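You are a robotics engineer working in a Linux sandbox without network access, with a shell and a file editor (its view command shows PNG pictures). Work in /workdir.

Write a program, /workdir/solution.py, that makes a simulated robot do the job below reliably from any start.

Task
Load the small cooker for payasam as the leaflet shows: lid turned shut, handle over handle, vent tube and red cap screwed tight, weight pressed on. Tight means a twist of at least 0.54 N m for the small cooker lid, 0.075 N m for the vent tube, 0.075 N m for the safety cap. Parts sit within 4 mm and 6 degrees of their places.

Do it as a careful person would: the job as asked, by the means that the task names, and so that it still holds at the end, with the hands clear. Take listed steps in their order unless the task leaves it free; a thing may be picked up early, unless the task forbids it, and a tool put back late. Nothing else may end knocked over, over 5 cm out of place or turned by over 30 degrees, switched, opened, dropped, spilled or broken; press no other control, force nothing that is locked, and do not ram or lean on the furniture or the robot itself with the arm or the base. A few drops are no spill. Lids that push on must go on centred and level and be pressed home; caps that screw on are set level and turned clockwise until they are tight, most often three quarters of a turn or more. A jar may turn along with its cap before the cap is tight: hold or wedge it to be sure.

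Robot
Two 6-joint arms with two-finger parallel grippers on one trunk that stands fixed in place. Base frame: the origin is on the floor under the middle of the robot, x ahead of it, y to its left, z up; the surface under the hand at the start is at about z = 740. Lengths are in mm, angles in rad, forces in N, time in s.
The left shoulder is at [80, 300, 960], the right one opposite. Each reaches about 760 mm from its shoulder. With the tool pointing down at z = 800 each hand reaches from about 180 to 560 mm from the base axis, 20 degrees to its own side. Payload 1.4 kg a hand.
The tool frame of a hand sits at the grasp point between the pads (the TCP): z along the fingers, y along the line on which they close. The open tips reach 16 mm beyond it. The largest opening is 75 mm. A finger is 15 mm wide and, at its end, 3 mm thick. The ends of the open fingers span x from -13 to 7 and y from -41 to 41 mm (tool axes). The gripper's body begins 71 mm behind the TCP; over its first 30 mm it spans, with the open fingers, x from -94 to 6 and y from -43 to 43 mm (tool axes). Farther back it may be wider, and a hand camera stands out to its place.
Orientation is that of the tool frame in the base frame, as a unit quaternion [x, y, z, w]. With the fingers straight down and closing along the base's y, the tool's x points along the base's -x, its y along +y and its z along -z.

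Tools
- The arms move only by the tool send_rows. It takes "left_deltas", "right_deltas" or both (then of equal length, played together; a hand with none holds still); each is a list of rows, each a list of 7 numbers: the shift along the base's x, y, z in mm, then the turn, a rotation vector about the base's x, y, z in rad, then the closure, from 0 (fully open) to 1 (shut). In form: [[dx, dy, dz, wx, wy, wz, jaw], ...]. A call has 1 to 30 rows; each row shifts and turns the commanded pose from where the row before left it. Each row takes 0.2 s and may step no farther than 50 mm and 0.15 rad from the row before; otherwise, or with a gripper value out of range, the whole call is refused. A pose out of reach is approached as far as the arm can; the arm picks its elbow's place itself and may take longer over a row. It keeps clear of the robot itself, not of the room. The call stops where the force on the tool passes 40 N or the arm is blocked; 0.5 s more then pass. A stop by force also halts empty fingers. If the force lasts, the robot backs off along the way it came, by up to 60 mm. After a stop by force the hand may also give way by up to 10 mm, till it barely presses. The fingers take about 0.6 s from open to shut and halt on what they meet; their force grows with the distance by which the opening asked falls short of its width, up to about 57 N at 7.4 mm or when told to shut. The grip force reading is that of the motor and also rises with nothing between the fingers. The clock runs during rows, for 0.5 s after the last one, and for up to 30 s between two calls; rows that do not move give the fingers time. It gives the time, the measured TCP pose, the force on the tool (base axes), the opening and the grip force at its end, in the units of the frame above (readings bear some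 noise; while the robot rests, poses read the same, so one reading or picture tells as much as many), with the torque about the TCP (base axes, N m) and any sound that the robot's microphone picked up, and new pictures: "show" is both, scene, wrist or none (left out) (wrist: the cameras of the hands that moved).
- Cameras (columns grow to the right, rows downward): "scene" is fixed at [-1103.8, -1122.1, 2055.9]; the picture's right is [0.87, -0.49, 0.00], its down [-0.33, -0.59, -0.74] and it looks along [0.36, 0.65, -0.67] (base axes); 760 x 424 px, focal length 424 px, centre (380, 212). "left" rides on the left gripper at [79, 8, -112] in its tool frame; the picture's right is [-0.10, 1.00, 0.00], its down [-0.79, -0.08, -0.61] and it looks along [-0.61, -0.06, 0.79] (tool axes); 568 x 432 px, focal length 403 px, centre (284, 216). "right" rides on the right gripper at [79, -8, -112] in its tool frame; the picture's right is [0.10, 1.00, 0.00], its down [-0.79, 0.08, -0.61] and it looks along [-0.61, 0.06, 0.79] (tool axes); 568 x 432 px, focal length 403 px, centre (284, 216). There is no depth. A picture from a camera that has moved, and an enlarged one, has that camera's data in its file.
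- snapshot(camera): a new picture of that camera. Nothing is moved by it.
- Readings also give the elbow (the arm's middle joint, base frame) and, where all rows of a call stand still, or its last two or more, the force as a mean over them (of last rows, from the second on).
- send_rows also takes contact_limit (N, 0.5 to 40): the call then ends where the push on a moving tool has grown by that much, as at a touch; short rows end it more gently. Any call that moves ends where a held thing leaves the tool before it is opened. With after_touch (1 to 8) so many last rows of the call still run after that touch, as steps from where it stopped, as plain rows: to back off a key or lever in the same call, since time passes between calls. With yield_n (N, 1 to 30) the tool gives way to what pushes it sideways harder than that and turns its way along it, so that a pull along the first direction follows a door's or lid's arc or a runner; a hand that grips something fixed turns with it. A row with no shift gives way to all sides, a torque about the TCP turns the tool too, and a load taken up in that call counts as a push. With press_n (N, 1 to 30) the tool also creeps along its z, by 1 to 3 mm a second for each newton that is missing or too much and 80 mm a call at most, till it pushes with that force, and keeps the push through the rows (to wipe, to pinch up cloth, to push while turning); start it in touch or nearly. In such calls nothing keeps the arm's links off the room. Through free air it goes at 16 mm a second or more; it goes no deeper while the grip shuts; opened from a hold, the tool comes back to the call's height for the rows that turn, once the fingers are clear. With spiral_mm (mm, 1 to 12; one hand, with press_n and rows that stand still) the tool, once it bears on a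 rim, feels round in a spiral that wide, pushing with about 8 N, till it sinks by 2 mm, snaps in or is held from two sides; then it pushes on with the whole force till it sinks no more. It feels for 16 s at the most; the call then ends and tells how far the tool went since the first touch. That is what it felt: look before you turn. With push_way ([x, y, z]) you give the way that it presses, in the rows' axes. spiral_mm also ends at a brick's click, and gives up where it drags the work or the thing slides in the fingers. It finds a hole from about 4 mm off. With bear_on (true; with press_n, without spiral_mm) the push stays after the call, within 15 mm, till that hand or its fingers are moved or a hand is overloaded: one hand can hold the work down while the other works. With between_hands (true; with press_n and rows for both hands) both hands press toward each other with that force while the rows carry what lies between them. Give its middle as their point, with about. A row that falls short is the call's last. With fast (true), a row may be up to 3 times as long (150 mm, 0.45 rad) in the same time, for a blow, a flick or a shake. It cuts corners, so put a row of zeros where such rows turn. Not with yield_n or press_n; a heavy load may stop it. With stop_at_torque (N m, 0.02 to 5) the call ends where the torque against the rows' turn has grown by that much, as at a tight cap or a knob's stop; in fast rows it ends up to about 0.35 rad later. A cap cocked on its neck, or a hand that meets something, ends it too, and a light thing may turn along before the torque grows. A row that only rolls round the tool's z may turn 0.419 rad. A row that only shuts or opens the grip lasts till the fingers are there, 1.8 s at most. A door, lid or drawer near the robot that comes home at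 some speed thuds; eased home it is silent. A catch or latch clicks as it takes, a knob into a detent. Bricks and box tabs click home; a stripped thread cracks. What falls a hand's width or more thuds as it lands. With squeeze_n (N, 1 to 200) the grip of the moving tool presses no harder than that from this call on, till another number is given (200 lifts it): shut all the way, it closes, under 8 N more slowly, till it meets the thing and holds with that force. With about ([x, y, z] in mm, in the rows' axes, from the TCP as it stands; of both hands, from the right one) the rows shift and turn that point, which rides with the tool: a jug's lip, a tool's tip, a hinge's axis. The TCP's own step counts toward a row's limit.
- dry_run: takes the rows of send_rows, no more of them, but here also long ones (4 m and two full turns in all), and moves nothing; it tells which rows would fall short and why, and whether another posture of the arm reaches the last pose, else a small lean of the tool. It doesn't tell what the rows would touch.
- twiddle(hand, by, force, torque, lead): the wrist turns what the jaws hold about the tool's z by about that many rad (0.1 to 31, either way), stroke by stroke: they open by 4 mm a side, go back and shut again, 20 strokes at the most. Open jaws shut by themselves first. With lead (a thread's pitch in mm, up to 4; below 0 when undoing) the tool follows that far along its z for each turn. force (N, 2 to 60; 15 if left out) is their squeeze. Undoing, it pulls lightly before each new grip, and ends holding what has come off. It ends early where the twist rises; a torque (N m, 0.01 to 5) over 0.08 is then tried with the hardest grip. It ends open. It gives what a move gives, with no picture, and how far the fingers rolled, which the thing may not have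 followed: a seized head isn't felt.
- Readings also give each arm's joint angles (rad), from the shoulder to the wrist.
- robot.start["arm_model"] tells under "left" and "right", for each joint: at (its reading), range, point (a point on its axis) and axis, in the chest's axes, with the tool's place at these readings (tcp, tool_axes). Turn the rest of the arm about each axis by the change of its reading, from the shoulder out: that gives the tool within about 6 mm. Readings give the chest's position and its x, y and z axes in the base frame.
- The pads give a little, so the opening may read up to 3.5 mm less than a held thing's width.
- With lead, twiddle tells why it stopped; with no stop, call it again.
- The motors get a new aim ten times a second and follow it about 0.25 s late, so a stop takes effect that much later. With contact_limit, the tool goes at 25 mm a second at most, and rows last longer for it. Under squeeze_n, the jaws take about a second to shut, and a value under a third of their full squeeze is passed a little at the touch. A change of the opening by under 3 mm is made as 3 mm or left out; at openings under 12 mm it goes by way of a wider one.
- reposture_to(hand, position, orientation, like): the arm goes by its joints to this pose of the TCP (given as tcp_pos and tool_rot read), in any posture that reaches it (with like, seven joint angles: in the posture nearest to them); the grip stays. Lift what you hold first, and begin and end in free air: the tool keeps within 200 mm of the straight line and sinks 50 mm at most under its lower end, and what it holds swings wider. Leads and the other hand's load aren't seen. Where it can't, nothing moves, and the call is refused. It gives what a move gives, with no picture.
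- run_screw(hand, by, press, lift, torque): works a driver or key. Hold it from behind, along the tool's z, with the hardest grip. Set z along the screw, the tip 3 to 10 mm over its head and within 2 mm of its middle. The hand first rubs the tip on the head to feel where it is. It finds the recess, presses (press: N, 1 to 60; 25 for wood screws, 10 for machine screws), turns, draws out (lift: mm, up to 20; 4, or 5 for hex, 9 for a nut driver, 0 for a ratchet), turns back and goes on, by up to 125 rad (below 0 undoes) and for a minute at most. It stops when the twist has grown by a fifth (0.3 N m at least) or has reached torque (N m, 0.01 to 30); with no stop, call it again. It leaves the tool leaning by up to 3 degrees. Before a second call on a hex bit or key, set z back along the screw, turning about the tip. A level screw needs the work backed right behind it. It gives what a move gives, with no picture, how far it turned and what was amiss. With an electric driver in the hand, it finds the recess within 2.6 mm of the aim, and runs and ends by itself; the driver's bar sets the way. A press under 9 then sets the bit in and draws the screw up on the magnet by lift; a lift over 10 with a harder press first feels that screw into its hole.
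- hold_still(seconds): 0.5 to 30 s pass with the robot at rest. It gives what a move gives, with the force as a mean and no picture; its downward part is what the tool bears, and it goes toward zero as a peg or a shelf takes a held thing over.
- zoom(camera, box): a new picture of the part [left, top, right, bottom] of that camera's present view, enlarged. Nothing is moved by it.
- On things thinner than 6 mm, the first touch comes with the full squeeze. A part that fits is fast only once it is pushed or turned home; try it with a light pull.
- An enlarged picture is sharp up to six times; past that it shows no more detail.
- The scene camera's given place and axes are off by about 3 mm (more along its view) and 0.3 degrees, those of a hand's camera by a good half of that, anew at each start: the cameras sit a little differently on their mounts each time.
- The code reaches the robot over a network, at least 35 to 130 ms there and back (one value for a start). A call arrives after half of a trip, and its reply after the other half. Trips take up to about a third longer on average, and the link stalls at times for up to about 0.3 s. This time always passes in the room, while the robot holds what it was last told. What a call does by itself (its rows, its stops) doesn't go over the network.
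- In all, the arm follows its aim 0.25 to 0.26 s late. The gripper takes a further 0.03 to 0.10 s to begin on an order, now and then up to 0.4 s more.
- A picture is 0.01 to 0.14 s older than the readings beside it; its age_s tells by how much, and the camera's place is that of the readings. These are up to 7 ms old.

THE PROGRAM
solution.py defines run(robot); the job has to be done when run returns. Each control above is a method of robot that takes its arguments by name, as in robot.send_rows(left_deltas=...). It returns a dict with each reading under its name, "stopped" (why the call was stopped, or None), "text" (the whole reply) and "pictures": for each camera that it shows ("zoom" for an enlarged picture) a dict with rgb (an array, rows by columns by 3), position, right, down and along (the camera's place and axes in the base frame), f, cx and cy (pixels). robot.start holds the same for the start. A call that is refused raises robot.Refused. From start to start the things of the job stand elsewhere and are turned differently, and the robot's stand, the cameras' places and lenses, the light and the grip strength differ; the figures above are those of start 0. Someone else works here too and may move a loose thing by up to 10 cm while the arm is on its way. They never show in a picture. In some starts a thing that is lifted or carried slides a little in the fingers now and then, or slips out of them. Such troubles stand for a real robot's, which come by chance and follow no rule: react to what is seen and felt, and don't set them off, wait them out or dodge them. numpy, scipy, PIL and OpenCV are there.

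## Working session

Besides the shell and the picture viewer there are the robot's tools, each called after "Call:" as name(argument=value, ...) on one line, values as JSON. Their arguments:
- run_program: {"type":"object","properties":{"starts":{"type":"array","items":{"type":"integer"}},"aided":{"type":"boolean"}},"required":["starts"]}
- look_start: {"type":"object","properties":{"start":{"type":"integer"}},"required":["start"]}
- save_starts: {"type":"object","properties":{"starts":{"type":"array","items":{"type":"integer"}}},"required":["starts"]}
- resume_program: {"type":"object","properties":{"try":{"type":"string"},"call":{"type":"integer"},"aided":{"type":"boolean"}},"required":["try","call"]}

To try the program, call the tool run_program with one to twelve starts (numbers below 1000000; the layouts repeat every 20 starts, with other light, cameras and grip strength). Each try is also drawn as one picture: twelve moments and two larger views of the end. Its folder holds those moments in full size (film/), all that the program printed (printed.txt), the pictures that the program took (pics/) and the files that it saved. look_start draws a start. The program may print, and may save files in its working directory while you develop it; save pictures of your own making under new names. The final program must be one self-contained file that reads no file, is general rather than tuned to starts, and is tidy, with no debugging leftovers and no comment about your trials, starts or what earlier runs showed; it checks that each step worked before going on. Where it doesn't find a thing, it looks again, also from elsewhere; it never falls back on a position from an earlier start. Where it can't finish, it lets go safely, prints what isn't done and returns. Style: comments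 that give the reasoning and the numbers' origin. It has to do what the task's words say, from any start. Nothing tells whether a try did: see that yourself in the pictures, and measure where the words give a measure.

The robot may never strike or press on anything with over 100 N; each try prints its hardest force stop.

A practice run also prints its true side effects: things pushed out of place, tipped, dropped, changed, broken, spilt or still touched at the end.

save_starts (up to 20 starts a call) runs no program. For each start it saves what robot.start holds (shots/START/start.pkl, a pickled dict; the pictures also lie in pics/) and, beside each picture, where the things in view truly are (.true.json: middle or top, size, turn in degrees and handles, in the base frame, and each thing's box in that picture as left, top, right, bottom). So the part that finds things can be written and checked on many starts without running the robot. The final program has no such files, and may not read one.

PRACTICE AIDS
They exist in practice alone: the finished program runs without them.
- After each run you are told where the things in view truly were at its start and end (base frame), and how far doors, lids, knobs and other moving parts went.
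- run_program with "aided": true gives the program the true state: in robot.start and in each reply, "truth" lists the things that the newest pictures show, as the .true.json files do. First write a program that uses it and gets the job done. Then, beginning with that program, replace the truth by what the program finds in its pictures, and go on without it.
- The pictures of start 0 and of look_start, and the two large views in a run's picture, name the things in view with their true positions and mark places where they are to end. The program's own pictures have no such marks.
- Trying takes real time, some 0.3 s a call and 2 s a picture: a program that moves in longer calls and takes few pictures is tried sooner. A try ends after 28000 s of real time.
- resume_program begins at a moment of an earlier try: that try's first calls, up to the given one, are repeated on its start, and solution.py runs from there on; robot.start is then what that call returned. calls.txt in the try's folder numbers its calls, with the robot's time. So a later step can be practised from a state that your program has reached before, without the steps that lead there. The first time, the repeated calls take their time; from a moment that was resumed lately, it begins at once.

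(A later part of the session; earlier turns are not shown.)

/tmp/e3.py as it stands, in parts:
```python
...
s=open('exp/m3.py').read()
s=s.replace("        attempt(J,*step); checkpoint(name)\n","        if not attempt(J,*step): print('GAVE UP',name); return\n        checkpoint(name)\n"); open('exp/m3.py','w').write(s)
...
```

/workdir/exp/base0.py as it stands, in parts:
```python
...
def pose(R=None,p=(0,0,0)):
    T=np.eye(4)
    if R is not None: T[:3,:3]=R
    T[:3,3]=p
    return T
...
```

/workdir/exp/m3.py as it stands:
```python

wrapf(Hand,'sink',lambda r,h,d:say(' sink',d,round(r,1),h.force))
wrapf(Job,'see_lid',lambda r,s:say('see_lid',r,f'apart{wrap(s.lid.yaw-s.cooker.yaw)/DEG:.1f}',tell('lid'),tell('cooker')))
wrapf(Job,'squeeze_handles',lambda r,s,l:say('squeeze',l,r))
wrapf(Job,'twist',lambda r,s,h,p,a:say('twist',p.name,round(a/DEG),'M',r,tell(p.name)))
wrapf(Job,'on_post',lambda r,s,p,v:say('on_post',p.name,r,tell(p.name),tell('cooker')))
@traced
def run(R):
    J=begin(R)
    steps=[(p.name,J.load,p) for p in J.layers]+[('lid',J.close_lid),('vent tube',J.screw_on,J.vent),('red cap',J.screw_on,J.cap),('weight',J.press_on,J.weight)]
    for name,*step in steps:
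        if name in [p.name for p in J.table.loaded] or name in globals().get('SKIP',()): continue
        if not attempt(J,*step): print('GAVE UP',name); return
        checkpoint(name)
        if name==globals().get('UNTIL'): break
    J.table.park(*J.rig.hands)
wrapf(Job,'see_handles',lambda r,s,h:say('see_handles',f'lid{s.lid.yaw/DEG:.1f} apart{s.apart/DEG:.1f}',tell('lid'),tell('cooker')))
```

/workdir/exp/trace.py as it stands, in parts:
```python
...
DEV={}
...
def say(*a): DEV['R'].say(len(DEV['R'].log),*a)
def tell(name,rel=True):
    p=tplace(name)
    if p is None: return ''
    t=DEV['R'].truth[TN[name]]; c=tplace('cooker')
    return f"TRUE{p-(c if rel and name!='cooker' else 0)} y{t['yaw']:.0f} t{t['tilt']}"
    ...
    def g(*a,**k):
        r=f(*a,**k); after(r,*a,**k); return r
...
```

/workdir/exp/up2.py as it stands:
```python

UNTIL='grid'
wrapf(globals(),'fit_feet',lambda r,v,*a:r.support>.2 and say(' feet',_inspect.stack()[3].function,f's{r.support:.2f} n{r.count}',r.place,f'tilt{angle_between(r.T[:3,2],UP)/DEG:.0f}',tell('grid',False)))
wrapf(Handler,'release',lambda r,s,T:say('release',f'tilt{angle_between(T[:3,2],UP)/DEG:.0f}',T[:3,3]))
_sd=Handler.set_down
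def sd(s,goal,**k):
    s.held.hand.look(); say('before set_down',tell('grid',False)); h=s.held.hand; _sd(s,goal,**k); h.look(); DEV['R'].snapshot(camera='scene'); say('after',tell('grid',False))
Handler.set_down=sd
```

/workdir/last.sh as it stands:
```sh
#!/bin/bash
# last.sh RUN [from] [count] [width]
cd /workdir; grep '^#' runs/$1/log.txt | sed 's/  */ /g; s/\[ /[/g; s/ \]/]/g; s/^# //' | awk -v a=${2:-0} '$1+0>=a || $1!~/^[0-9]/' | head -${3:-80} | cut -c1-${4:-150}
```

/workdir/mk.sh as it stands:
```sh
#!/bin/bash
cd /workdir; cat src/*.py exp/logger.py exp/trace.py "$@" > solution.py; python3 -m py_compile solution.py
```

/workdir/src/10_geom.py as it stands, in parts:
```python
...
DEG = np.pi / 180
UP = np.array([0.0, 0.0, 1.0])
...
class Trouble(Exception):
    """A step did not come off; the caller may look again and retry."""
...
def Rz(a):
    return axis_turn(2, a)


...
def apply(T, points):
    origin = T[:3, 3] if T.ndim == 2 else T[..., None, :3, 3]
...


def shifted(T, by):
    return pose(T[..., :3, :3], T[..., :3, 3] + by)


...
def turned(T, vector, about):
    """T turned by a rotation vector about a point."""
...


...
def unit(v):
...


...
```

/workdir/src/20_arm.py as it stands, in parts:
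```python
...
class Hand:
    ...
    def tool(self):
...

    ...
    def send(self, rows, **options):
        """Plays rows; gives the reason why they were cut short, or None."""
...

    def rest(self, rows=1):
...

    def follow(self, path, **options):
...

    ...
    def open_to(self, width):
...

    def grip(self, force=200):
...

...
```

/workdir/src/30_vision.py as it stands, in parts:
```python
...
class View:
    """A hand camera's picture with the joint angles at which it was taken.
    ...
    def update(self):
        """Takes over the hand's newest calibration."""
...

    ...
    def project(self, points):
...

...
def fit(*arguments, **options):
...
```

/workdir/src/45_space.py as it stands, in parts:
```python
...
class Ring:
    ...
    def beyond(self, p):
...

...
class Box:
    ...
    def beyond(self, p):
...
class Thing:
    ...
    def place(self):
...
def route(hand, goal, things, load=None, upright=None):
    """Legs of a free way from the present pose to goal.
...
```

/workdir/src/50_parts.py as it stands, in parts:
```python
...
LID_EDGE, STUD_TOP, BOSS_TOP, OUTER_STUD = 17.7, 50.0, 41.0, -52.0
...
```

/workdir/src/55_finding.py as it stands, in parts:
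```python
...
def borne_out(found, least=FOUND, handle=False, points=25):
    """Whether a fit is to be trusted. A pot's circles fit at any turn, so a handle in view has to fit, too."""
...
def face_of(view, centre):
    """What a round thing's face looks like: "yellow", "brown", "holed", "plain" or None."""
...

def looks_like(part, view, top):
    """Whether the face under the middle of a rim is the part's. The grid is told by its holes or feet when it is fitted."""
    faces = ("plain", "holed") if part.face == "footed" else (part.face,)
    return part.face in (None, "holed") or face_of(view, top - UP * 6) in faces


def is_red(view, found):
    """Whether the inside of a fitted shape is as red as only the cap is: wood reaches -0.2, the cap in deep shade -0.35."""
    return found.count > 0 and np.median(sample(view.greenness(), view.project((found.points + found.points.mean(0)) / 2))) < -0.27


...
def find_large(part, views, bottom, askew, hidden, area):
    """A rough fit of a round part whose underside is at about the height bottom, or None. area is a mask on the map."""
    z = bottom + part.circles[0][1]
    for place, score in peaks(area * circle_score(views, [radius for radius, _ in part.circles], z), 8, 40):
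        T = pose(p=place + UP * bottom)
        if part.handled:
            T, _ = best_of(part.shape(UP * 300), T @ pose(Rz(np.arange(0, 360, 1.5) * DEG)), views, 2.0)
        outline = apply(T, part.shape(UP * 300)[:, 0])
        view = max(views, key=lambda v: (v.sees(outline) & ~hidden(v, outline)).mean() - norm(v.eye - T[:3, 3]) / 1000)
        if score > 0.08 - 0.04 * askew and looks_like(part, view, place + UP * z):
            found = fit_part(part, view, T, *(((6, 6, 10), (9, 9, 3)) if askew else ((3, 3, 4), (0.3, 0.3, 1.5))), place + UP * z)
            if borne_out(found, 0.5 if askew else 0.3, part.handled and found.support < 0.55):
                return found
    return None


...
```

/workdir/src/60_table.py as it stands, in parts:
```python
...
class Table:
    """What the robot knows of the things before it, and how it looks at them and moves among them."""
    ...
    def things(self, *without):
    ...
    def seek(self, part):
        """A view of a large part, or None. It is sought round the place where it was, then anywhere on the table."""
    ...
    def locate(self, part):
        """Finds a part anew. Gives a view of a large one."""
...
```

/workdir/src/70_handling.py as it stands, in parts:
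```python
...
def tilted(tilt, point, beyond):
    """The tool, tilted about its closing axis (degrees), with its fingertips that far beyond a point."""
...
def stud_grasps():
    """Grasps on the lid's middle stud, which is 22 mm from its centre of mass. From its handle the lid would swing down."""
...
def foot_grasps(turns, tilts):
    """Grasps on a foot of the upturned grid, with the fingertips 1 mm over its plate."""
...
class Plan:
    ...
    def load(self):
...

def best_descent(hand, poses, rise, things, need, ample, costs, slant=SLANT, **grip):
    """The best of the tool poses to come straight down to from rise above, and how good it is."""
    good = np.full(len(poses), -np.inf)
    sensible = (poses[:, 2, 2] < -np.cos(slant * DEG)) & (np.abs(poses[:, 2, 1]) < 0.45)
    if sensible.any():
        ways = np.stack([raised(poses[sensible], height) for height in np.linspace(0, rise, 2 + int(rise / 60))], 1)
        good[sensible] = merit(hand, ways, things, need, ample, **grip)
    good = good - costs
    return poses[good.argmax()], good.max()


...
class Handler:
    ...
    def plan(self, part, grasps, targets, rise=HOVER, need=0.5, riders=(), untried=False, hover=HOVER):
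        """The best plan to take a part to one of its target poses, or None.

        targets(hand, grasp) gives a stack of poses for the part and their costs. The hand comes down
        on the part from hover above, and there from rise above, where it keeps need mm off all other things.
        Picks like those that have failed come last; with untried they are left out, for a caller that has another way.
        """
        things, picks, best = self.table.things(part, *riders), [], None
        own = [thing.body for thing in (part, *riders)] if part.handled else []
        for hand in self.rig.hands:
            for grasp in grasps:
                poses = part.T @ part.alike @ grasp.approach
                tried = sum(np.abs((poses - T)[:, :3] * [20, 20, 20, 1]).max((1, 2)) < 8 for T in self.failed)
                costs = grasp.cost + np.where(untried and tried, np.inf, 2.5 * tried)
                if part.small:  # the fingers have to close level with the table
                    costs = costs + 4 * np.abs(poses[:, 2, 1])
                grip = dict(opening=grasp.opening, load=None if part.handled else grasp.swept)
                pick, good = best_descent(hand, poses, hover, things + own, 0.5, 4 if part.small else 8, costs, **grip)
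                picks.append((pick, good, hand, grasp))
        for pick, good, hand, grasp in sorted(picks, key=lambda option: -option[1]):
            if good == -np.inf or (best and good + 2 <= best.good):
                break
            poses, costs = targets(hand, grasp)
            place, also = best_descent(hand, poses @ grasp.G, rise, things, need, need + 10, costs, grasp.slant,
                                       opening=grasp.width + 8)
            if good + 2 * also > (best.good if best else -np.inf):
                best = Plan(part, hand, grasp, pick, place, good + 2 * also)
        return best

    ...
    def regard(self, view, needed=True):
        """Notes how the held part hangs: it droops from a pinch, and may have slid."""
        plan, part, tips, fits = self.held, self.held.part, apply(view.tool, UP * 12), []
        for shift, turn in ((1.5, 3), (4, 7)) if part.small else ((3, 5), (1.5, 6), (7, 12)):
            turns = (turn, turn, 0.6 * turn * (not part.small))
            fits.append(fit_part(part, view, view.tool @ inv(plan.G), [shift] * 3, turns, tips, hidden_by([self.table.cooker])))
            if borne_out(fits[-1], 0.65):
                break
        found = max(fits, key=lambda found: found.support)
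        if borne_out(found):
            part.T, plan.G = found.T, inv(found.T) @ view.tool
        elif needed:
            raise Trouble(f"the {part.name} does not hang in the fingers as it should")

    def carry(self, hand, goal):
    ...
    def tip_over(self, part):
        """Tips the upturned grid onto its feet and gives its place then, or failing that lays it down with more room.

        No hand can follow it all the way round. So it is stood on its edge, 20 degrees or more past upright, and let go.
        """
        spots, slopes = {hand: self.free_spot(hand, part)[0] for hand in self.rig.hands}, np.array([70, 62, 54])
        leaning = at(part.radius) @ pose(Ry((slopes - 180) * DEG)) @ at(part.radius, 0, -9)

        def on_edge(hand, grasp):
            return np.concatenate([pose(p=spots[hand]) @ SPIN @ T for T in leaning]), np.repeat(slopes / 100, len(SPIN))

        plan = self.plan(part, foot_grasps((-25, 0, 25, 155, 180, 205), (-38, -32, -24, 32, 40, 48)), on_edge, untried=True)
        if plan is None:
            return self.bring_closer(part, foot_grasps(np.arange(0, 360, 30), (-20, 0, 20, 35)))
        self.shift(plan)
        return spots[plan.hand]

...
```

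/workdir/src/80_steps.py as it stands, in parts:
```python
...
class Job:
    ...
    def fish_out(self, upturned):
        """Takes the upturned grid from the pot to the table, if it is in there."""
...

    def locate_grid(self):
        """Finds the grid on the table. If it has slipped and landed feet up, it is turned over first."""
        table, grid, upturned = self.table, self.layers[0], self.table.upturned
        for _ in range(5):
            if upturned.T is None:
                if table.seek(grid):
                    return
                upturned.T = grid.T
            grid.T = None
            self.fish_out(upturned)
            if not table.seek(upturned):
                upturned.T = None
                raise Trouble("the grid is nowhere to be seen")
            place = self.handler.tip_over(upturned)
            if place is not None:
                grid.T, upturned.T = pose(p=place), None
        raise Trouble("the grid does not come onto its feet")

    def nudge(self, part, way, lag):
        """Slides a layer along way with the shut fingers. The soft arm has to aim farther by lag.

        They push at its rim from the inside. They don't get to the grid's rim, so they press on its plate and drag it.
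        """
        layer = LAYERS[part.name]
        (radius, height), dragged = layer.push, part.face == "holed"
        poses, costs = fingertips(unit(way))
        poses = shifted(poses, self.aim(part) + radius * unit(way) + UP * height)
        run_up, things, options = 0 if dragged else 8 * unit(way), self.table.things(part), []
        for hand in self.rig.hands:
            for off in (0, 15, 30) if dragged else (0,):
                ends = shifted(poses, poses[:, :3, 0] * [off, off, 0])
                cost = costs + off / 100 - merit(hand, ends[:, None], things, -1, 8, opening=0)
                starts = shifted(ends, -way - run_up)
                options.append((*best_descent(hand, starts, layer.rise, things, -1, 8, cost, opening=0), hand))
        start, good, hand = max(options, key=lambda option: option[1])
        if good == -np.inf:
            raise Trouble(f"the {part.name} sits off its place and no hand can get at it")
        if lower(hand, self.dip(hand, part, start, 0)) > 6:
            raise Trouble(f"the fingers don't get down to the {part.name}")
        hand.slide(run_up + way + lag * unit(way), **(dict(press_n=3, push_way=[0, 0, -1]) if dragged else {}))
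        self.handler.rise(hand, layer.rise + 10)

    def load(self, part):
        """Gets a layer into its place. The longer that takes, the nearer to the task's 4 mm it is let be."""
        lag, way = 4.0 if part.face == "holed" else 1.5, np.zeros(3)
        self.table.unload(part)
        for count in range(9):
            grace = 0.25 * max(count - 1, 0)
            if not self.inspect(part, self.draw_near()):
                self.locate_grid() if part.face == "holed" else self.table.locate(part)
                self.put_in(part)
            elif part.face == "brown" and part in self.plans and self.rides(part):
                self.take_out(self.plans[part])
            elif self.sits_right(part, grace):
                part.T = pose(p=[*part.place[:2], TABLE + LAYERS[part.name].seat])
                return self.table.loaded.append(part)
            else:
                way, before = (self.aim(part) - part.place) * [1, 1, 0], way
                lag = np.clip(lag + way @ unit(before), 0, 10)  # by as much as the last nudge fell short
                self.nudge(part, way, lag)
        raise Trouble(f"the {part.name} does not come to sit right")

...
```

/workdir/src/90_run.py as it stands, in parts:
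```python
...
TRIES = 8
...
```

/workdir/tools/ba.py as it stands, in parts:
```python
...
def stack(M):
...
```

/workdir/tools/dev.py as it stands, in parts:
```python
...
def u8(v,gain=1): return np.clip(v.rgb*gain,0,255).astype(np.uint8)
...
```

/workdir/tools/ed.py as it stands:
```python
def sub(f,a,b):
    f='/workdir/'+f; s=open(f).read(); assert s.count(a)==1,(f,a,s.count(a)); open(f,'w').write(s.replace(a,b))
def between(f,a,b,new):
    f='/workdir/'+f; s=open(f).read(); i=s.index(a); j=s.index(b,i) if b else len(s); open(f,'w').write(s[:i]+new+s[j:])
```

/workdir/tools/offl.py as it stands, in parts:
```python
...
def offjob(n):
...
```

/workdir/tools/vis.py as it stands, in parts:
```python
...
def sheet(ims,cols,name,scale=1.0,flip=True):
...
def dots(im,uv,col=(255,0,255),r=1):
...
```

View /workdir/pics/a.png

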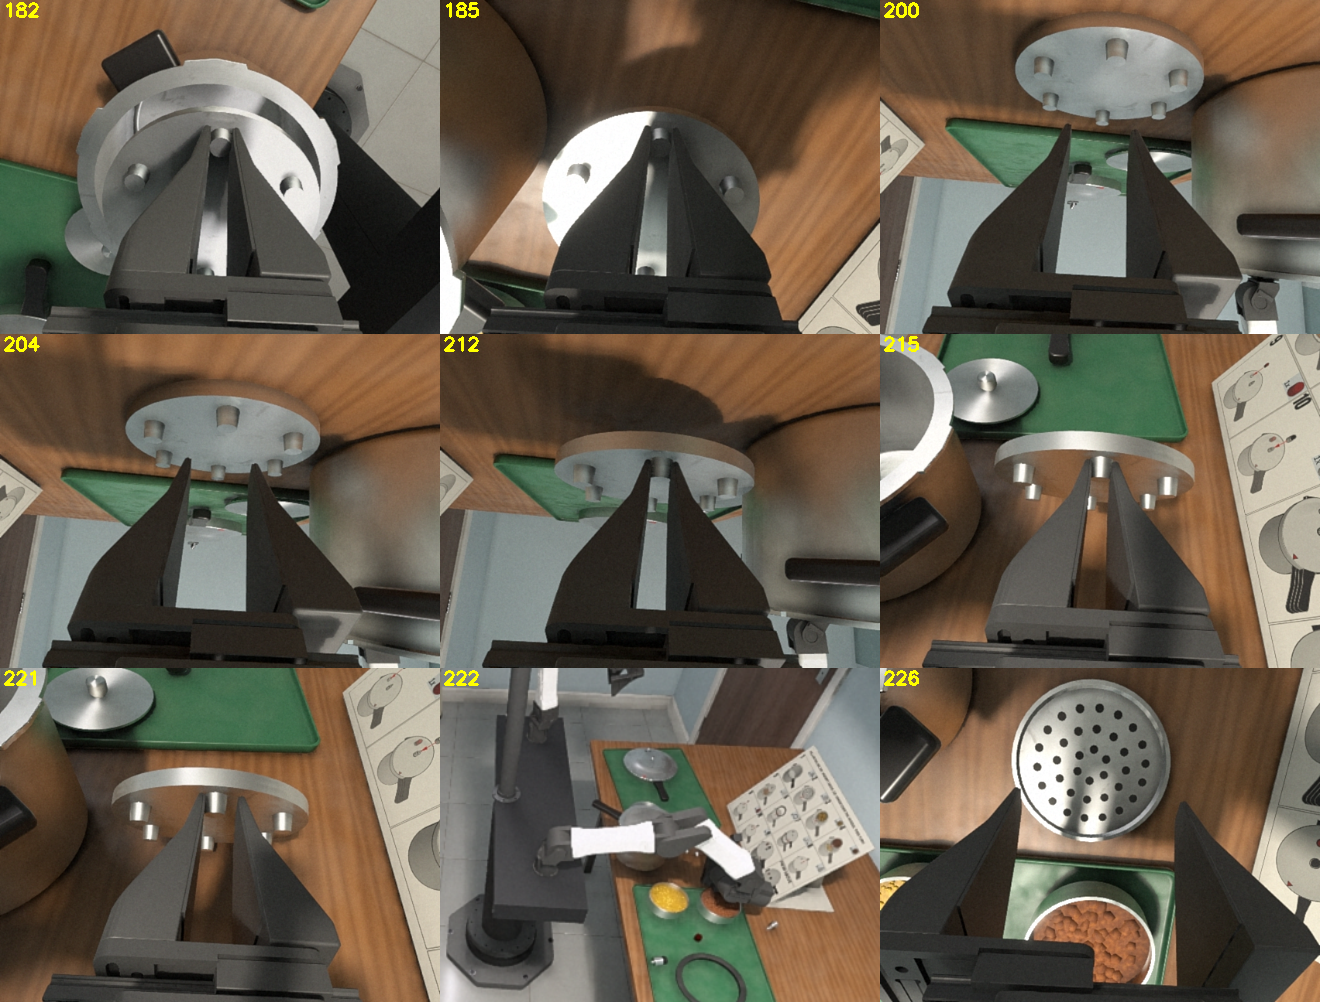

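```bash
cd /workdir && python3 - <<'E'
import sys; sys.path.insert(0,'tools')
from ed import *
between('src/55_finding.py','def looks_like(','def is_red(','''def looks_like(part, view, top):
    """Whether the face under the middle of a rim is the part's.

    The grid is told by its holes or feet when it is fitted, but grains of food could pass for those.
    """
    face = part.face and face_of(view, top - UP * 6)
    return face not in ("yellow", "brown") if part.face in ("holed", "footed") else face == part.face


''')
sub('src/55_finding.py','''            if borne_out(found, 0.5 if askew else 0.3, part.handled and found.support < 0.55):''','''            if abs(found.place[2] - bottom) < 20 and borne_out(found, 0.3 + 0.2 * askew, part.handled and found.support < 0.55):''')
sub('src/70_handling.py','''        plan = self.plan(part, foot_grasps((-25, 0, 25, 155, 180, 205), (-38, -32, -24, 32, 40, 48)), on_edge, untried=True)''','''        grasps = foot_grasps((-25, 0, 25), (-38, -32, -24)) + foot_grasps((155, 180, 205), (32, 40, 48))
        plan = self.plan(part, grasps, on_edge, need=15, untried=True)''')
E
grep -l "open_to\|slip" exp/*.py | tr '\n' ' '; ./mk.sh exp/state293.py exp/up2.py exp/m3.py; grep -n "hang" runs/086_start278/printed.txt | head -1; sed -n '/def set_lid_on/,/def /p' src/80_steps.py | head -5; grep -n "def " src/80_steps.py | sed -n 22,34p
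```

```text
exp/body.py exp/common.py exp/curve.py exp/e10.py exp/e11.py exp/e12.py exp/e13.py exp/e14.py exp/e16.py exp/e17.py exp/e6.py exp/e8.py exp/m2.py 1:Trouble: the lid does not hang in the fingers as it should.
294:    def load(self, part):
316:    def lid_seat(self, turn):
319:    def see_lid(self):
323:        def on_cooker(view):
343:    def lid_is_seated(self):
352:    def apart(self):
356:    def see_handles(self, hand):
363:        def score(T):
373:    def put_lid_on(self):
383:        def seat(hand, grasp):
408:    def put_lid_aside(self):
411:    def over_handles(self, plan, height):
420:    def swing_lid(self, turn):
```

Call:
resume_program(try="088_start293", call=209, aided=true)

```text
start 293: the program ran to its end; ended at 1244 s after 301 calls; force stops 0; side effects: none; picture: runs/090_start293/film.png
truly, at the start (base frame, mm): small cooker middle [411.0, -81.0, 801.0], turned 177.0 degrees; cooker grid middle [461.0, 107.0, 753.0], turned 85.0 degrees; dal pan middle [310.0, -265.0, 762.0], turned 90.0 degrees; jaggery pan middle [460.0, -265.0, 762.0], turned 90.0 degrees; pan cover middle [302.0, 120.0, 757.0], turned 85.0 degrees; rubber gasket middle [400.0, -507.0, 749.0], turned 96.0 degrees; small cooker lid middle [398.0, 310.0, 769.0], turned -95.0 degrees; vent tube middle [508.0, -378.0, 754.0], turned 140.0 degrees; safety cap middle [304.0, -385.0, 751.0], turned 111.0 degrees; whistle weight middle [214.0, -351.0, 752.0], turned 118.0 degrees; green tray middle [393.0, 253.0, 746.0], turned -95.0 degrees; green tray middle [385.0, -405.0, 746.0], turned -90.0 degrees
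truly, at the end (base frame, mm): small cooker middle [305.0, -46.0, 801.0], turned 141.0 degrees; cooker grid middle [337.0, -72.0, 753.0], turned -18.0 degrees; dal pan middle [310.0, -265.0, 762.0], turned 90.0 degrees; jaggery pan middle [460.0, -265.0, 762.0], turned 90.0 degrees; pan cover middle [302.0, 120.0, 757.0], turned 85.0 degrees; rubber gasket middle [400.0, -507.0, 749.0], turned 96.0 degrees; small cooker lid middle [398.0, 310.0, 769.0], turned -95.0 degrees; vent tube middle [508.0, -378.0, 754.0], turned 140.0 degrees; safety cap middle [304.0, -385.0, 751.0], turned 111.0 degrees; whistle weight middle [214.0, -351.0, 752.0], turned 118.0 degrees; green tray middle [385.0, -405.0, 746.0], turned -90.0 degrees; green tray middle [393.0, 253.0, 746.0], turned -95.0 degrees
Trouble: the left hand was stopped on its way (stopped in row 10 (left hand): the held thing left the tool; the commanded pose is now the measured one).
Trouble: the grid is nowhere to be seen.
Trouble: the grid slipped out of the fingers.
```

```bash
cd /workdir && ./last.sh 090_start293 0 200 170 | grep -v " fit \|large grid None\|lower\|sink" | cut -c1-150; ls runs/086_start278/pics/*.png | grep -v zoom | sed 's/.*\///; s/.png//; s/_left/L/; s/_right/R/' | sort -n | awk '$1+0>300 && $1+0<760' | tr '\n' ' '
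```

```text
5 inspect grid False
47 large upturned grid None
86 feet find_large s0.38 n120 [419.15 51.79 746.23] tilt0 TRUE[417. 50. 751.] y-139 t173
86 large upturned grid s0.38 err[2.15 1.79 -4.77]
89 feet fit_large s0.46 n136 [417.04 47.97 750.29] tilt0 TRUE[417. 50. 751.] y-139 t173
89 feet fit_large s0.71 n212 [417.24 48.69 751.35] tilt7 TRUE[417. 50. 751.] y-139 t173
89 plan upturned grid left 0.86 pick[364. 71. 774.] z[0.69 -0.33 -0.64] place[509. -56. 845.] z[-0.15 -0.87 -0.47] w10.0
92 feet fit_large s0.57 n179 [418.66 48.57 750.1] tilt7 TRUE[417. 50. 751.] y-139 t173
92 feet fit_large s0.58 n182 [418.78 48.48 750.06] tilt7 TRUE[417. 50. 751.] y-139 t173
94 feet fit_large s0.56 n176 [419.23 48.35 749.76] tilt7 TRUE[417. 50. 751.] y-139 t173
94 feet fit_large s0.58 n182 [419.19 48.41 749.81] tilt7 TRUE[417. 50. 751.] y-139 t173
99 grip 10.0 [1.2 -0.5 2.7]
101 feet regard s0.57 n151 [411.5 53.51 785.18] tilt7 TRUE[408. 54. 786.] y-139 t173
101 feet regard s0.25 n64 [412.01 60.44 778.41] tilt12 TRUE[408. 54. 786.] y-139 t173
101 feet regard s0.34 n90 [414.29 83.52 771.98] tilt14 TRUE[408. 54. 786.] y-139 t173
102 TROUBLE the left hand was stopped on its way (stopped in row 10 (left hand): the held thing left the tool; the commanded pose is now the measured 
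107 inspect grid False
110 large upturned grid None
114 large upturned grid None
114 feet find_large s0.25 n23 [661.39 33.27 749.55] tilt4 TRUE[463. 57. 744.] y-70 t0
114 large upturned grid None
114 large upturned grid None
114 large upturned grid None
152 large upturned grid None
152 feet find_large s0.25 n78 [638.69 144.09 773.74] tilt18 TRUE[463. 57. 744.] y-70 t0
152 large upturned grid None
152 feet find_large s0.38 n70 [780.2 63.62 748.51] tilt29 TRUE[463. 57. 744.] y-70 t0
152 large upturned grid None
152 large upturned grid None
152 TROUBLE the grid is nowhere to be seen
189 large cooker s0.81 err[2.32 -0.36 -1.62]
189 large grid s0.96 err[1.62 1.74 0.81]
189 large dal pan s0.57 err[1.92 -0.32 1.16]
189 large jaggery pan s0.51 err[3.85 0.23 -3.47]
189 large pan cover s0.88 err[2.08 1.73 -0.67]
189 large gasket s0.68 err[-0.33 -1.15 -1.6]
189 large lid s0.71 err[0.35 0.96 0.33]
193 small vent tube
193 small weight s0.66 n117 tilt90 err [3.92 0.32 0.35]
198 small vent tube s0.57 n104 tilt91 err [3.53 -0.47 3.38]
203 small red cap s0.56 n78 tilt1 err [3.69 -0.04 0.22]
206 inspect grid False
211 plan grid left 1.94 pick[413. 84. 772.] z[-0.17 -0.3 -0.94] place[300. -103. 795.] z[-0.01 -0.4 -0.92] w3
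221 grip 2.8 [-0.7 0.9 5.1]
222 TROUBLE the grid slipped out of the fingers
229 inspect grid False
233 plan grid left 1.94 pick[414. 81. 772.] z[-0.17 -0.3 -0.94] place[305. -110. 795.] z[0.06 -0.4 -0.92] w3
244 grip 2.4 [0.2 1.8 7.]
257 before set_down TRUE[339. -73. 806.] y-17 t20
262 release tilt13 [336.01 -61.28 772.23]
264 after TRUE[337. -71. 744.] y-18 t0
269 inspect grid True [-0.86 3.53 4.03] TRUE[-1.18 1.87 4.] y-18 t0
280 nudged grid [0.86 -3.53] lag4.0 TRUE[-1.18 1.87 4.] y-18 t0
284 inspect grid True [-0.54 3.47 4.03] TRUE[-1.18 1.87 4.] y-18 t0
296 nudged grid [0.54 -3.47] lag7.5 TRUE[-1.18 0.87 4.] y-18 t0
300 inspect grid True [-0.15 2.64 3.11] TRUE[-1.18 0.87 4.] y-18 t0
300 CHECKPOINT grid
301R 309R 312R 317R 320R 323R 329R 333R 345R 351L 356R 361L 364L 368L 375L 387L 391R 394L 397L 401L 409L 420L 422L 424L 426L 430L 432L 434L 436L 440R 442R 444R 446R 449R 451R 453R 455R 459R 464R 468R 473L 477R 480L 484L 486L 493L 504L 510R 514L 517L 521L 528L 540L 542L 544L 546L 549L 551L 553L 555L 559R 561R 563R 566R 568R 570R 572R 574R 578R 582R 587R 592L 596R 599L 602L 606L 614L 625L 629R 632L 635L 639L 647L 649L 661L 665R 675R 679L 685R 698R 703L 708R 712R 718R 736R 740R 744R 755R 
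```

```bash
cd /workdir && python3 - <<'E'
import cv2,numpy as np
ims=[]
for n in ('361_left','368_left','375_left','409_left','493_left','528_left','614_left','647_left'):
    im=cv2.resize(cv2.imread(f'runs/086_start278/pics/{n}.png')[:340],(350,210),interpolation=cv2.INTER_AREA); cv2.putText(im,n,(3,16),0,0.5,(0,255,255),2); ims.append(im)
cv2.imwrite('pics/a.png',np.vstack([np.hstack(ims[:4]),np.hstack(ims[4:])]))
E
sed -n 373,409p src/80_steps.py; python3 tools/callof.py 086_start278 351 375
```

```text
    def put_lid_on(self):
        """Sets the lid on level with its arrow over the cooker's handle, and turns it as far as the stud lets.

        Its lugs catch only if it is turned before it is let go. In the hand it fills the
        camera's view, so the cooker is measured before the lid is fetched.
        """
        table, handler, lid = self.table, self.handler, self.lid
        if lid not in table.loaded:
            self.load(table.gasket)  # a lid that has failed may have pushed it

        def seat(hand, grasp):
            return self.lid_seat(ARROW)[None], 0.5 * (hand.margin(self.lid_seat(ARROW - CAUGHT) @ grasp.G) < 0.02)

        plan = handler.plan(lid, stud_grasps(), seat, 40)
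        if plan is None:
            return self.put_lid_aside()
        hand = plan.hand
        if lid not in table.loaded:
            table.park(self.rig.other(hand))
            handler.peek(hand, raised(plan.place, 40))
        handler.fetch(plan)
        handler.carry(hand, raised(self.lid_seat(ARROW) @ plan.G, 30))
        handler.regard(hand.look(), needed=False)  # it may have slid on the way
        goal = self.lid_seat(ARROW) @ plan.G
        hand.settle(raised(goal, 30), 1.0, 2)
        if lower(hand, raised(goal, -2.5)) > 15:
            raise Trouble("the lid met something on its way down")
        way = np.array([turned(hand.tool, -UP * angle, self.cooker.place) for angle in np.linspace(0, CAUGHT, 9)])
        hand.follow(hand.within_reach(way), stop_at_torque=0.45)
        handler.check_grip()
        handler.release(self.lid_seat(bearing((hand.tool @ inv(plan.G))[:3, 0]) - self.cooker.yaw))
        table.loaded.append(lid)
        self.stops.clear()
        handler.rise(hand)

    def put_lid_aside(self):
        self.handler.bring_closer(self.lid, stud_grasps(), HANDLE_WAY + ARROW)
086_start278 [('351', 305), ('375', 328)]
```

View /workdir/pics/a.png

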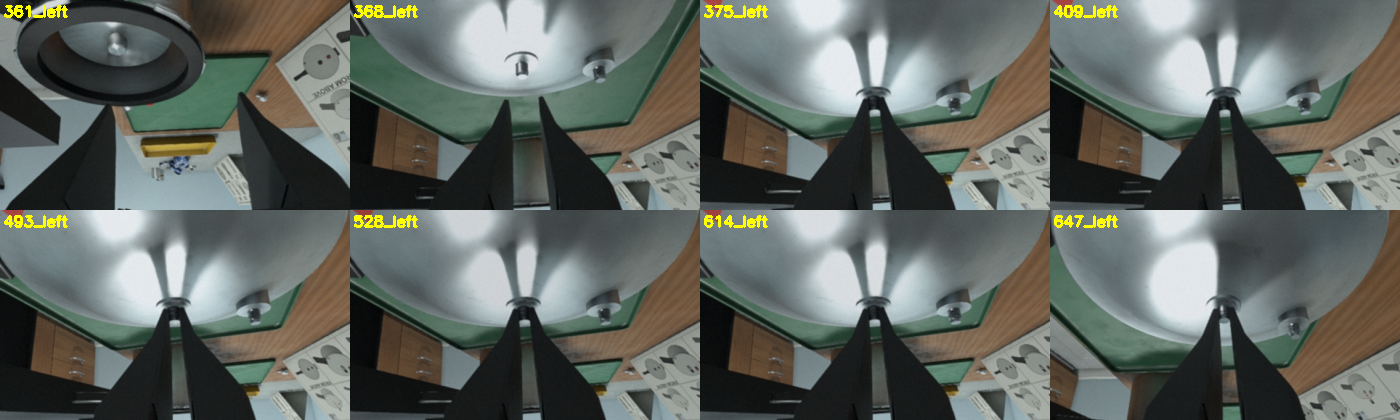

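```bash
cd /workdir && cat > /tmp/m.py <<'E'
import sys,json; sys.path.insert(0,'/workdir/tools')
from offl import *
J=offjob(18); h=J.rig.left; ims=[]
for n,k in ('375',3),('647',2):
    j=json.load(open(f'/workdir/runs/086_start278/pics/{n}_left.json')); j['rgb']=cv2.imread(f'/workdir/runs/086_start278/pics/{n}_left.png')[...,::-1].copy()
    h.whole=j; v=View(h,j); v.opening=8; v.update()
    gs=stud_grasps()[k::4]
    fs=[fit(lid_shape,[v],v.tool@inv(g.G),(3,3,3),(4,4,4),apply(v.tool,UP*12)) for g in gs if 380<v.project(apply(v.tool@inv(g.G),[-52,0,41]))[0]<480 and v.project(apply(v.tool@inv(g.G),[-52,0,41]))[1]>140]
    f=max(fs,key=lambda f:f.support); print([round(f.support,2) for f in fs],f.count,apply(inv(f.T),v.eye))
    im=u8(v); dots(im,v.project(f.points[f.hits]),(0,255,0),1.3); dots(im,v.project(f.points[~f.hits]),(255,0,0),1.3); ims.append(im[:260])
sheet(ims,2,'a',1.2,flip=False)
E
python3 /tmp/m.py
```

```text
[0.2, 0.33, 0.24] 45 [  37.35 -115.65  128.58]
[0.45, 0.57, 0.68] 93 [  54.89 -106.27  130.5 ]
```

View /workdir/pics/a.png

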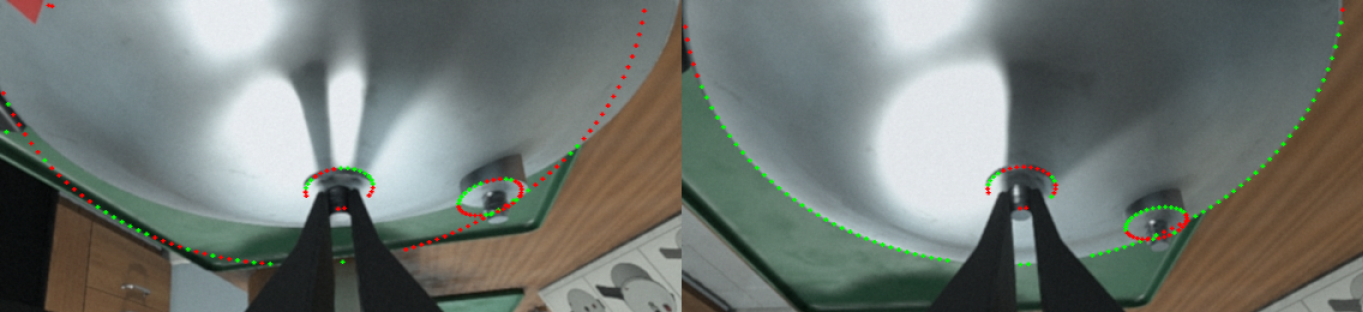

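```bash
cd /workdir && cat > /tmp/m.py <<'E'
import sys,json; sys.path.insert(0,'/workdir/tools')
from offl import *
J=offjob(18); h=J.rig.left; ims=[]
n='375'
j=json.load(open(f'/workdir/runs/086_start278/pics/{n}_left.json')); j['rgb']=cv2.imread(f'/workdir/runs/086_start278/pics/{n}_left.png')[...,::-1].copy()
h.whole=j; v=View(h,j); v.opening=8; v.update(); R=[]
for turn in range(90,135,8):
  for tilt in (24,28,32,36,40):
    G=pose(Rz((turn+180)*DEG*1), UP * (BOSS_TOP + 7)) @ tilted(tilt, (0.05 * tilt, 0, 0), 6 - 0.08 * tilt)
    for GG in (G,pose(Rz(np.pi))@G):
        T=v.tool@inv(GG)
        if apply(inv(T),v.eye)[1]<0: R.append((fit(lid_shape,[v],T,(2,2,2),(2,2,2),apply(v.tool,UP*12)),turn,tilt,T))
R.sort(key=lambda r:-r[0].support)
for f,a,b,T in R[:5]: print(round(f.support,2),a,b,apply(inv(f.T),v.eye),apply(inv(T),v.eye))
f=R[0][0]; tips=apply(v.tool,UP*12); rng=np.random.default_rng(1)
for err in (1,3,5):
  for sp in (3,5),(1.5,6),(7,12),(1.5,2.5):
    print(err,sp,[round(fit(lid_shape,[v],shifted(turned(f.T,unit(rng.standard_normal(3))*err*DEG,tips),rng.standard_normal(3)),[sp[0]]*3,(sp[1],sp[1],.6*sp[1]),tips).support,2) for _ in range(6)])
E
python3 /tmp/m.py
```

```text
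0.8 106 40 [  28.91 -131.73  104.61] [  30.85 -136.62   93.34]
0.76 106 36 [  29.19 -131.76  104.52] [  29.89 -133.25  102.87]
0.74 114 36 [  34.65 -126.65  105.96] [  48.14 -127.8   102.87]
0.7 114 40 [  34.49 -126.32  105.56] [  49.56 -130.99   93.34]
0.66 130 36 [  77.67 -110.66  104.62] [  81.5  -109.58  102.87]
1 (3, 5) [0.27, 0.25, 0.23, 0.29, 0.23, 0.2]
1 (1.5, 6) [0.27, 0.3, 0.28, 0.25, 0.27, 0.27]
1 (7, 12) [0.21, 0.2, 0.2, 0.18, 0.23, 0.21]
1 (1.5, 2.5) [0.8, 0.76, 0.72, 0.72, 0.76, 0.81]
3 (3, 5) [0.33, 0.26, 0.19, 0.25, 0.22, 0.24]
3 (1.5, 6) [0.22, 0.25, 0.25, 0.21, 0.23, 0.26]
3 (7, 12) [0.21, 0.24, 0.19, 0.21, 0.21, 0.25]
3 (1.5, 2.5) [0.28, 0.72, 0.26, 0.8, 0.72, 0.74]
5 (3, 5) [0.23, 0.23, 0.24, 0.26, 0.24, 0.24]
5 (1.5, 6) [0.23, 0.27, 0.21, 0.25, 0.26, 0.3]
5 (7, 12) [0.22, 0.23, 0.24, 0.19, 0.22, 0.23]
5 (1.5, 2.5) [0.72, 0.72, 0.73, 0.78, 0.72, 0.81]
```

```bash
cd /workdir && python3 - <<'E'
import sys; sys.path.insert(0,'tools')
from ed import *
f='src/70_handling.py'
sub(f,'''        """Notes how the held part hangs: it droops from a pinch, and may have slid."""
''','''        """Notes how the held part hangs: it droops from a pinch, and may have slid.

        A wide search can stray onto edges behind the part, so narrow ones are tried as well.
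        """
''')
sub(f,'((3, 5), (1.5, 6), (7, 12))','((3, 5), (1.5, 6), (1.5, 2.5), (7, 12))')
sub(f,'''        elif needed:
''','''        elif needed:
            self.failed.append(plan.pick)
''')
sub(f,'''                tried = sum(np.abs((poses - T)[:, :3] * [20, 20, 20, 1]).max((1, 2)) < 8 for T in self.failed)
''','''                tried = sum(likeness(poses, T) for T in self.failed)
''')
sub(f,'''def best_descent(''','''def likeness(poses, T):
    """How like T the poses are: 1 if the same, falling to 0.6 at 8 mm or 23 degrees from it, and 0 beyond."""
    return np.interp(np.abs((poses - T)[:, :3] * [20, 20, 20, 1]).max((1, 2)), (0, 8), (1, 0.6), right=0)


def best_descent(''')
between('src/80_steps.py','    def locate_grid(self):','    def nudge(','''    def locate_grid(self):
        """Finds the grid on the table. If it has slipped and landed feet up, it is turned over first."""
        table, grid, upturned = self.table, self.layers[0], self.table.upturned
        for count in range(5):
            if upturned.T is None:
                if table.seek(grid):
                    return
                upturned.T = grid.T
            grid.T = None
            self.fish_out(upturned)
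            if table.seek(upturned):
                place = self.handler.tip_over(upturned)
                if place is not None:
                    grid.T, upturned.T = pose(p=place), None
            else:  # it may have slipped once more, and landed on its feet
                grid.T, upturned.T = upturned.T, None
                if count:
                    break
        raise Trouble("the grid is nowhere to be seen on its feet")

''')
sub('src/80_steps.py','''                self.locate_grid() if part.face == "holed" else self.table.locate(part)
''','''                if part is self.layers[0]:
                    self.locate_grid()
                else:
                    self.table.locate(part)
''')
E
cat > exp/inj.py <<'E'

UNTIL='lid'; TRIES=14
QUOTA={'grid':3,'pan cover':2,'gasket':4,'lid':2}
_go=Table.go
def go(s,hand,goal,without=(),load=None,upright=None):
    held=DEV['J'].handler.held; rng=DEV.setdefault('rng',np.random.default_rng(int(abs(hand.tool[0,3])*1000)))
    if not held or QUOTA.get(held.part.name,0)<=0 or any(f.function=='let_go' for f in _inspect.stack()) or (any(f.function=='peek' for f in _inspect.stack()) and rng.random()<.4):
        return _go(s,hand,goal,without,load,upright)
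    QUOTA[held.part.name]-=1
    path=[T for leg in route(hand,goal,s.things(*without),load,upright) for T in (*leg,leg[-1])]
    k=int(rng.integers(1,len(path))); hand.follow(path[:k]); z=hand.tool[:3,3]-s.cooker.place
    hand.open_to(hand.width+25); hand.send(hand.rest(6)); hand.grip()
    say('INJECT',held.part.name,'at',z.round(),tell(held.part.name))
    raise Trouble('injected')
Table.go=go
_print=print
def print(*a):
    if 'injected' not in str(a): _print(*a)
E
./mk.sh exp/inj.py exp/m3.py
```

```text
(no output)
```

Call:
run_program(starts=[2,4,8,17], aided=true)

```text
start 2: the program ran to its end; ended at 3131 s after 1316 calls; force stops 0; side effects: none; picture: runs/091_start2/film.png
truly, at the start (base frame, mm): small cooker middle [445.0, -130.0, 801.0], turned -180.0 degrees; cooker grid middle [549.0, 56.0, 753.0], turned 91.0 degrees; dal pan middle [360.0, -315.0, 762.0], turned 90.0 degrees; jaggery pan middle [497.0, -302.0, 762.0], turned 90.0 degrees; pan cover middle [374.0, 56.0, 758.0], turned -30.0 degrees; rubber gasket middle [467.0, -560.0, 749.0], turned 90.0 degrees; small cooker lid middle [437.0, 308.0, 769.0], turned 144.0 degrees; vent tube middle [616.0, -338.0, 750.0], turned -80.0 degrees; safety cap middle [346.0, -500.0, 751.0], turned 104.0 degrees; whistle weight middle [373.0, -424.0, 756.0], turned -143.0 degrees; green tray middle [435.0, -455.0, 746.0], turned -90.0 degrees; green tray middle [467.0, 195.0, 746.0], turned -89.0 degrees
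truly, at the end (base frame, mm): small cooker middle [305.0, -87.0, 801.0], turned 143.0 degrees; small cooker lid middle [301.0, -83.0, 877.0], turned 142.0 degrees; vent tube middle [616.0, -338.0, 750.0], turned -80.0 degrees; safety cap middle [346.0, -500.0, 751.0], turned 104.0 degrees; whistle weight middle [326.0, -380.0, 757.0], turned -45.0 degrees; green tray middle [435.0, -455.0, 746.0], turned -90.0 degrees; green tray middle [467.0, 195.0, 746.0], turned -89.0 degrees
Trouble: no hand can take the part where it lies.
Trouble: no hand can take the part where it lies.
Trouble: no hand can take the part where it lies.
Trouble: no hand can take the part where it lies.
Trouble: no hand can take the part where it lies.
Trouble: no hand can take the part where it lies.
Trouble: the upturned grid is not where it was.

start 4: the program ran to its end; ended at 4685 s after 2050 calls; force stops 0; side effects: none; picture: runs/091_start4/film.png
truly, at the start (base frame, mm): small cooker middle [483.0, -162.0, 801.0], turned 180.0 degrees; cooker grid middle [550.0, 33.0, 753.0], turned 92.0 degrees; dal pan middle [410.0, -365.0, 762.0], turned 90.0 degrees; jaggery pan middle [560.0, -365.0, 762.0], turned 90.0 degrees; pan cover middle [390.0, 29.0, 757.0], turned 92.0 degrees; rubber gasket middle [485.0, -605.0, 749.0], turned 90.0 degrees; small cooker lid middle [464.0, 228.0, 769.0], turned -88.0 degrees; vent tube middle [718.0, -436.0, 750.0], turned 152.0 degrees; safety cap middle [353.0, -445.0, 751.0], turned -99.0 degrees; whistle weight middle [421.0, -466.0, 756.0], turned -176.0 degrees; green tray middle [466.0, 171.0, 746.0], turned -88.0 degrees; green tray middle [485.0, -505.0, 746.0], turned -90.0 degrees
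truly, at the end (base frame, mm): small cooker middle [344.0, -114.0, 801.0], turned 140.0 degrees; cooker grid middle [544.0, -212.0, 749.0], turned 160.0 degrees; dal pan middle [410.0, -365.0, 762.0], turned 90.0 degrees; jaggery pan middle [560.0, -365.0, 762.0], turned 90.0 degrees; pan cover middle [390.0, 29.0, 757.0], turned 92.0 degrees; rubber gasket middle [485.0, -605.0, 749.0], turned 90.0 degrees; small cooker lid middle [464.0, 228.0, 769.0], turned -88.0 degrees; vent tube middle [718.0, -436.0, 750.0], turned 152.0 degrees; safety cap middle [353.0, -445.0, 751.0], turned -99.0 degrees; whistle weight middle [421.0, -464.0, 757.0], turned 94.0 degrees; cooker leaflet middle [806.0, -129.0, 873.0], turned -76.0 degrees; green tray middle [485.0, -505.0, 746.0], turned -90.0 degrees; green tray middle [466.0, 171.0, 746.0], turned -88.0 degrees
Trouble: the grid is nowhere to be seen on its feet.
Trouble: the upturned grid is not where it was.
Trouble: the grid is nowhere to be seen on its feet.
Trouble: the upturned grid slipped out of the fingers.
Trouble: the grid is nowhere to be seen on its feet.
Trouble: the grid is nowhere to be seen on its feet.
Trouble: the grid is nowhere to be seen on its feet.
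Trouble: the grid is nowhere to be seen on its feet.
Trouble: the right hand was stopped on its way (stopped in row 5 (right hand): the held thing left the tool; the commanded pose is now the measured one).
Trouble: the right hand was stopped on its way (stopped in row 3 (right hand): the held thing left the tool; the commanded pose is now the measured one).
Trouble: the grid is nowhere to be seen on its feet.
Trouble: the grid is nowhere to be seen on its feet.
Trouble: the grid is nowhere to be seen on its feet.
GAVE UP grid

start 8: the program ran to its end; ended at 679 s after 277 calls; force stops 0; side effects: sc grid is still touched; picture: runs/091_start8/film.png
truly, at the start (base frame, mm): small cooker middle [505.0, -131.0, 801.0], turned 179.0 degrees; cooker grid middle [592.0, 79.0, 753.0], turned 95.0 degrees; dal pan middle [441.0, -322.0, 762.0], turned -97.0 degrees; jaggery pan middle [577.0, -302.0, 762.0], turned 2.0 degrees; pan cover middle [433.0, 66.0, 757.0], turned 95.0 degrees; rubber gasket middle [485.0, -555.0, 749.0], turned 90.0 degrees; small cooker lid middle [497.0, 269.0, 769.0], turned -85.0 degrees; vent tube middle [654.0, -491.0, 750.0], turned -23.0 degrees; safety cap middle [372.0, -535.0, 751.0], turned 83.0 degrees; whistle weight middle [310.0, -331.0, 752.0], turned -99.0 degrees; green tray middle [485.0, -455.0, 746.0], turned -90.0 degrees; green tray middle [502.0, 212.0, 746.0], turned -85.0 degrees
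truly, at the end (base frame, mm): small cooker middle [345.0, -74.0, 801.0], turned 141.0 degrees; cooker grid middle [514.0, -54.0, 877.0], turned -43.0 degrees; dal pan middle [441.0, -322.0, 762.0], turned -97.0 degrees; jaggery pan middle [577.0, -302.0, 762.0], turned 2.0 degrees; pan cover middle [434.0, 67.0, 757.0], turned 92.0 degrees; rubber gasket middle [485.0, -555.0, 749.0], turned 90.0 degrees; small cooker lid middle [497.0, 269.0, 769.0], turned -85.0 degrees; vent tube middle [654.0, -491.0, 750.0], turned -23.0 degrees; safety cap middle [372.0, -535.0, 751.0], turned 83.0 degrees; whistle weight middle [310.0, -331.0, 752.0], turned -99.0 degrees; cooker leaflet middle [807.0, -114.0, 873.0], turned -86.0 degrees; green tray middle [502.0, 212.0, 746.0], turned -85.0 degrees; green tray middle [485.0, -455.0, 746.0], turned -90.0 degrees
Trouble: no free way for the right hand.
Trouble: no free way for the right hand.
Trouble: no free way for the right hand.
Trouble: no free way for the right hand.
Trouble: no free way for the right hand.
Trouble: no free way for the right hand.
Trouble: no free way for the right hand.
Trouble: no free way for the right hand.
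Trouble: no free way for the right hand.
Trouble: no free way for the right hand.
Trouble: no free way for the right hand.
Trouble: no free way for the right hand.
Trouble: no free way for the right hand.
Trouble: no free way for the right hand.
GAVE UP grid

start 17: the program ran to its end; ended at 2553 s after 1070 calls; force stops 0; side effects: sc grid was dropped, not set down; picture: runs/091_start17/film.png
truly, at the start (base frame, mm): small cooker middle [415.0, -120.0, 801.0], turned 175.0 degrees; cooker grid middle [495.0, 77.0, 753.0], turned 88.0 degrees; dal pan middle [369.0, -310.0, 762.0], turned 83.0 degrees; jaggery pan middle [497.0, -316.0, 762.0], turned 90.0 degrees; pan cover middle [335.0, 83.0, 757.0], turned 88.0 degrees; rubber gasket middle [424.0, -557.0, 749.0], turned 90.0 degrees; small cooker lid middle [422.0, 277.0, 769.0], turned -92.0 degrees; vent tube middle [547.0, -496.0, 754.0], turned 17.0 degrees; safety cap middle [471.0, -428.0, 751.0], turned 115.0 degrees; whistle weight middle [307.0, -461.0, 756.0], turned 43.0 degrees; green tray middle [423.0, -457.0, 746.0], turned -90.0 degrees; green tray middle [420.0, 220.0, 746.0], turned -92.0 degrees
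truly, at the end (base frame, mm): small cooker middle [313.0, -58.0, 801.0], turned 142.0 degrees; pan cover middle [348.0, -83.0, 829.0], turned 101.0 degrees; rubber gasket middle [358.0, -4.0, 825.0], turned 150.0 degrees; small cooker lid middle [422.0, 277.0, 769.0], turned -92.0 degrees; vent tube middle [547.0, -498.0, 754.0], turned -73.0 degrees; safety cap middle [471.0, -428.0, 751.0], turned 115.0 degrees; whistle weight middle [309.0, -462.0, 757.0], turned -47.0 degrees; green tray middle [420.0, 220.0, 746.0], turned -92.0 degrees; green tray middle [423.0, -457.0, 746.0], turned -90.0 degrees
Trouble: the left hand was stopped on its way (stopped in row 7 (left hand): the held thing left the tool; the commanded pose is now the measured one).
Trouble: no free way for the right hand.
Trouble: the grid slipped out of the fingers.
Trouble: the fingers did not close on the gasket as they should.
Trouble: the gasket is not where it was.
Trouble: the gasket is not where it was.
Trouble: the gasket is not where it was.
Trouble: the gasket is not where it was.
Trouble: the gasket is not where it was.
Trouble: the gasket is not where it was.
Trouble: the gasket is not where it was.
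Trouble: the fingers did not close on the gasket as they should.
Trouble: the fingers did not close on the gasket as they should.
Trouble: the fingers did not close on the gasket as they should.
Trouble: the fingers did not close on the gasket as they should.
Trouble: the fingers did not close on the gasket as they should.
GAVE UP gasket
```

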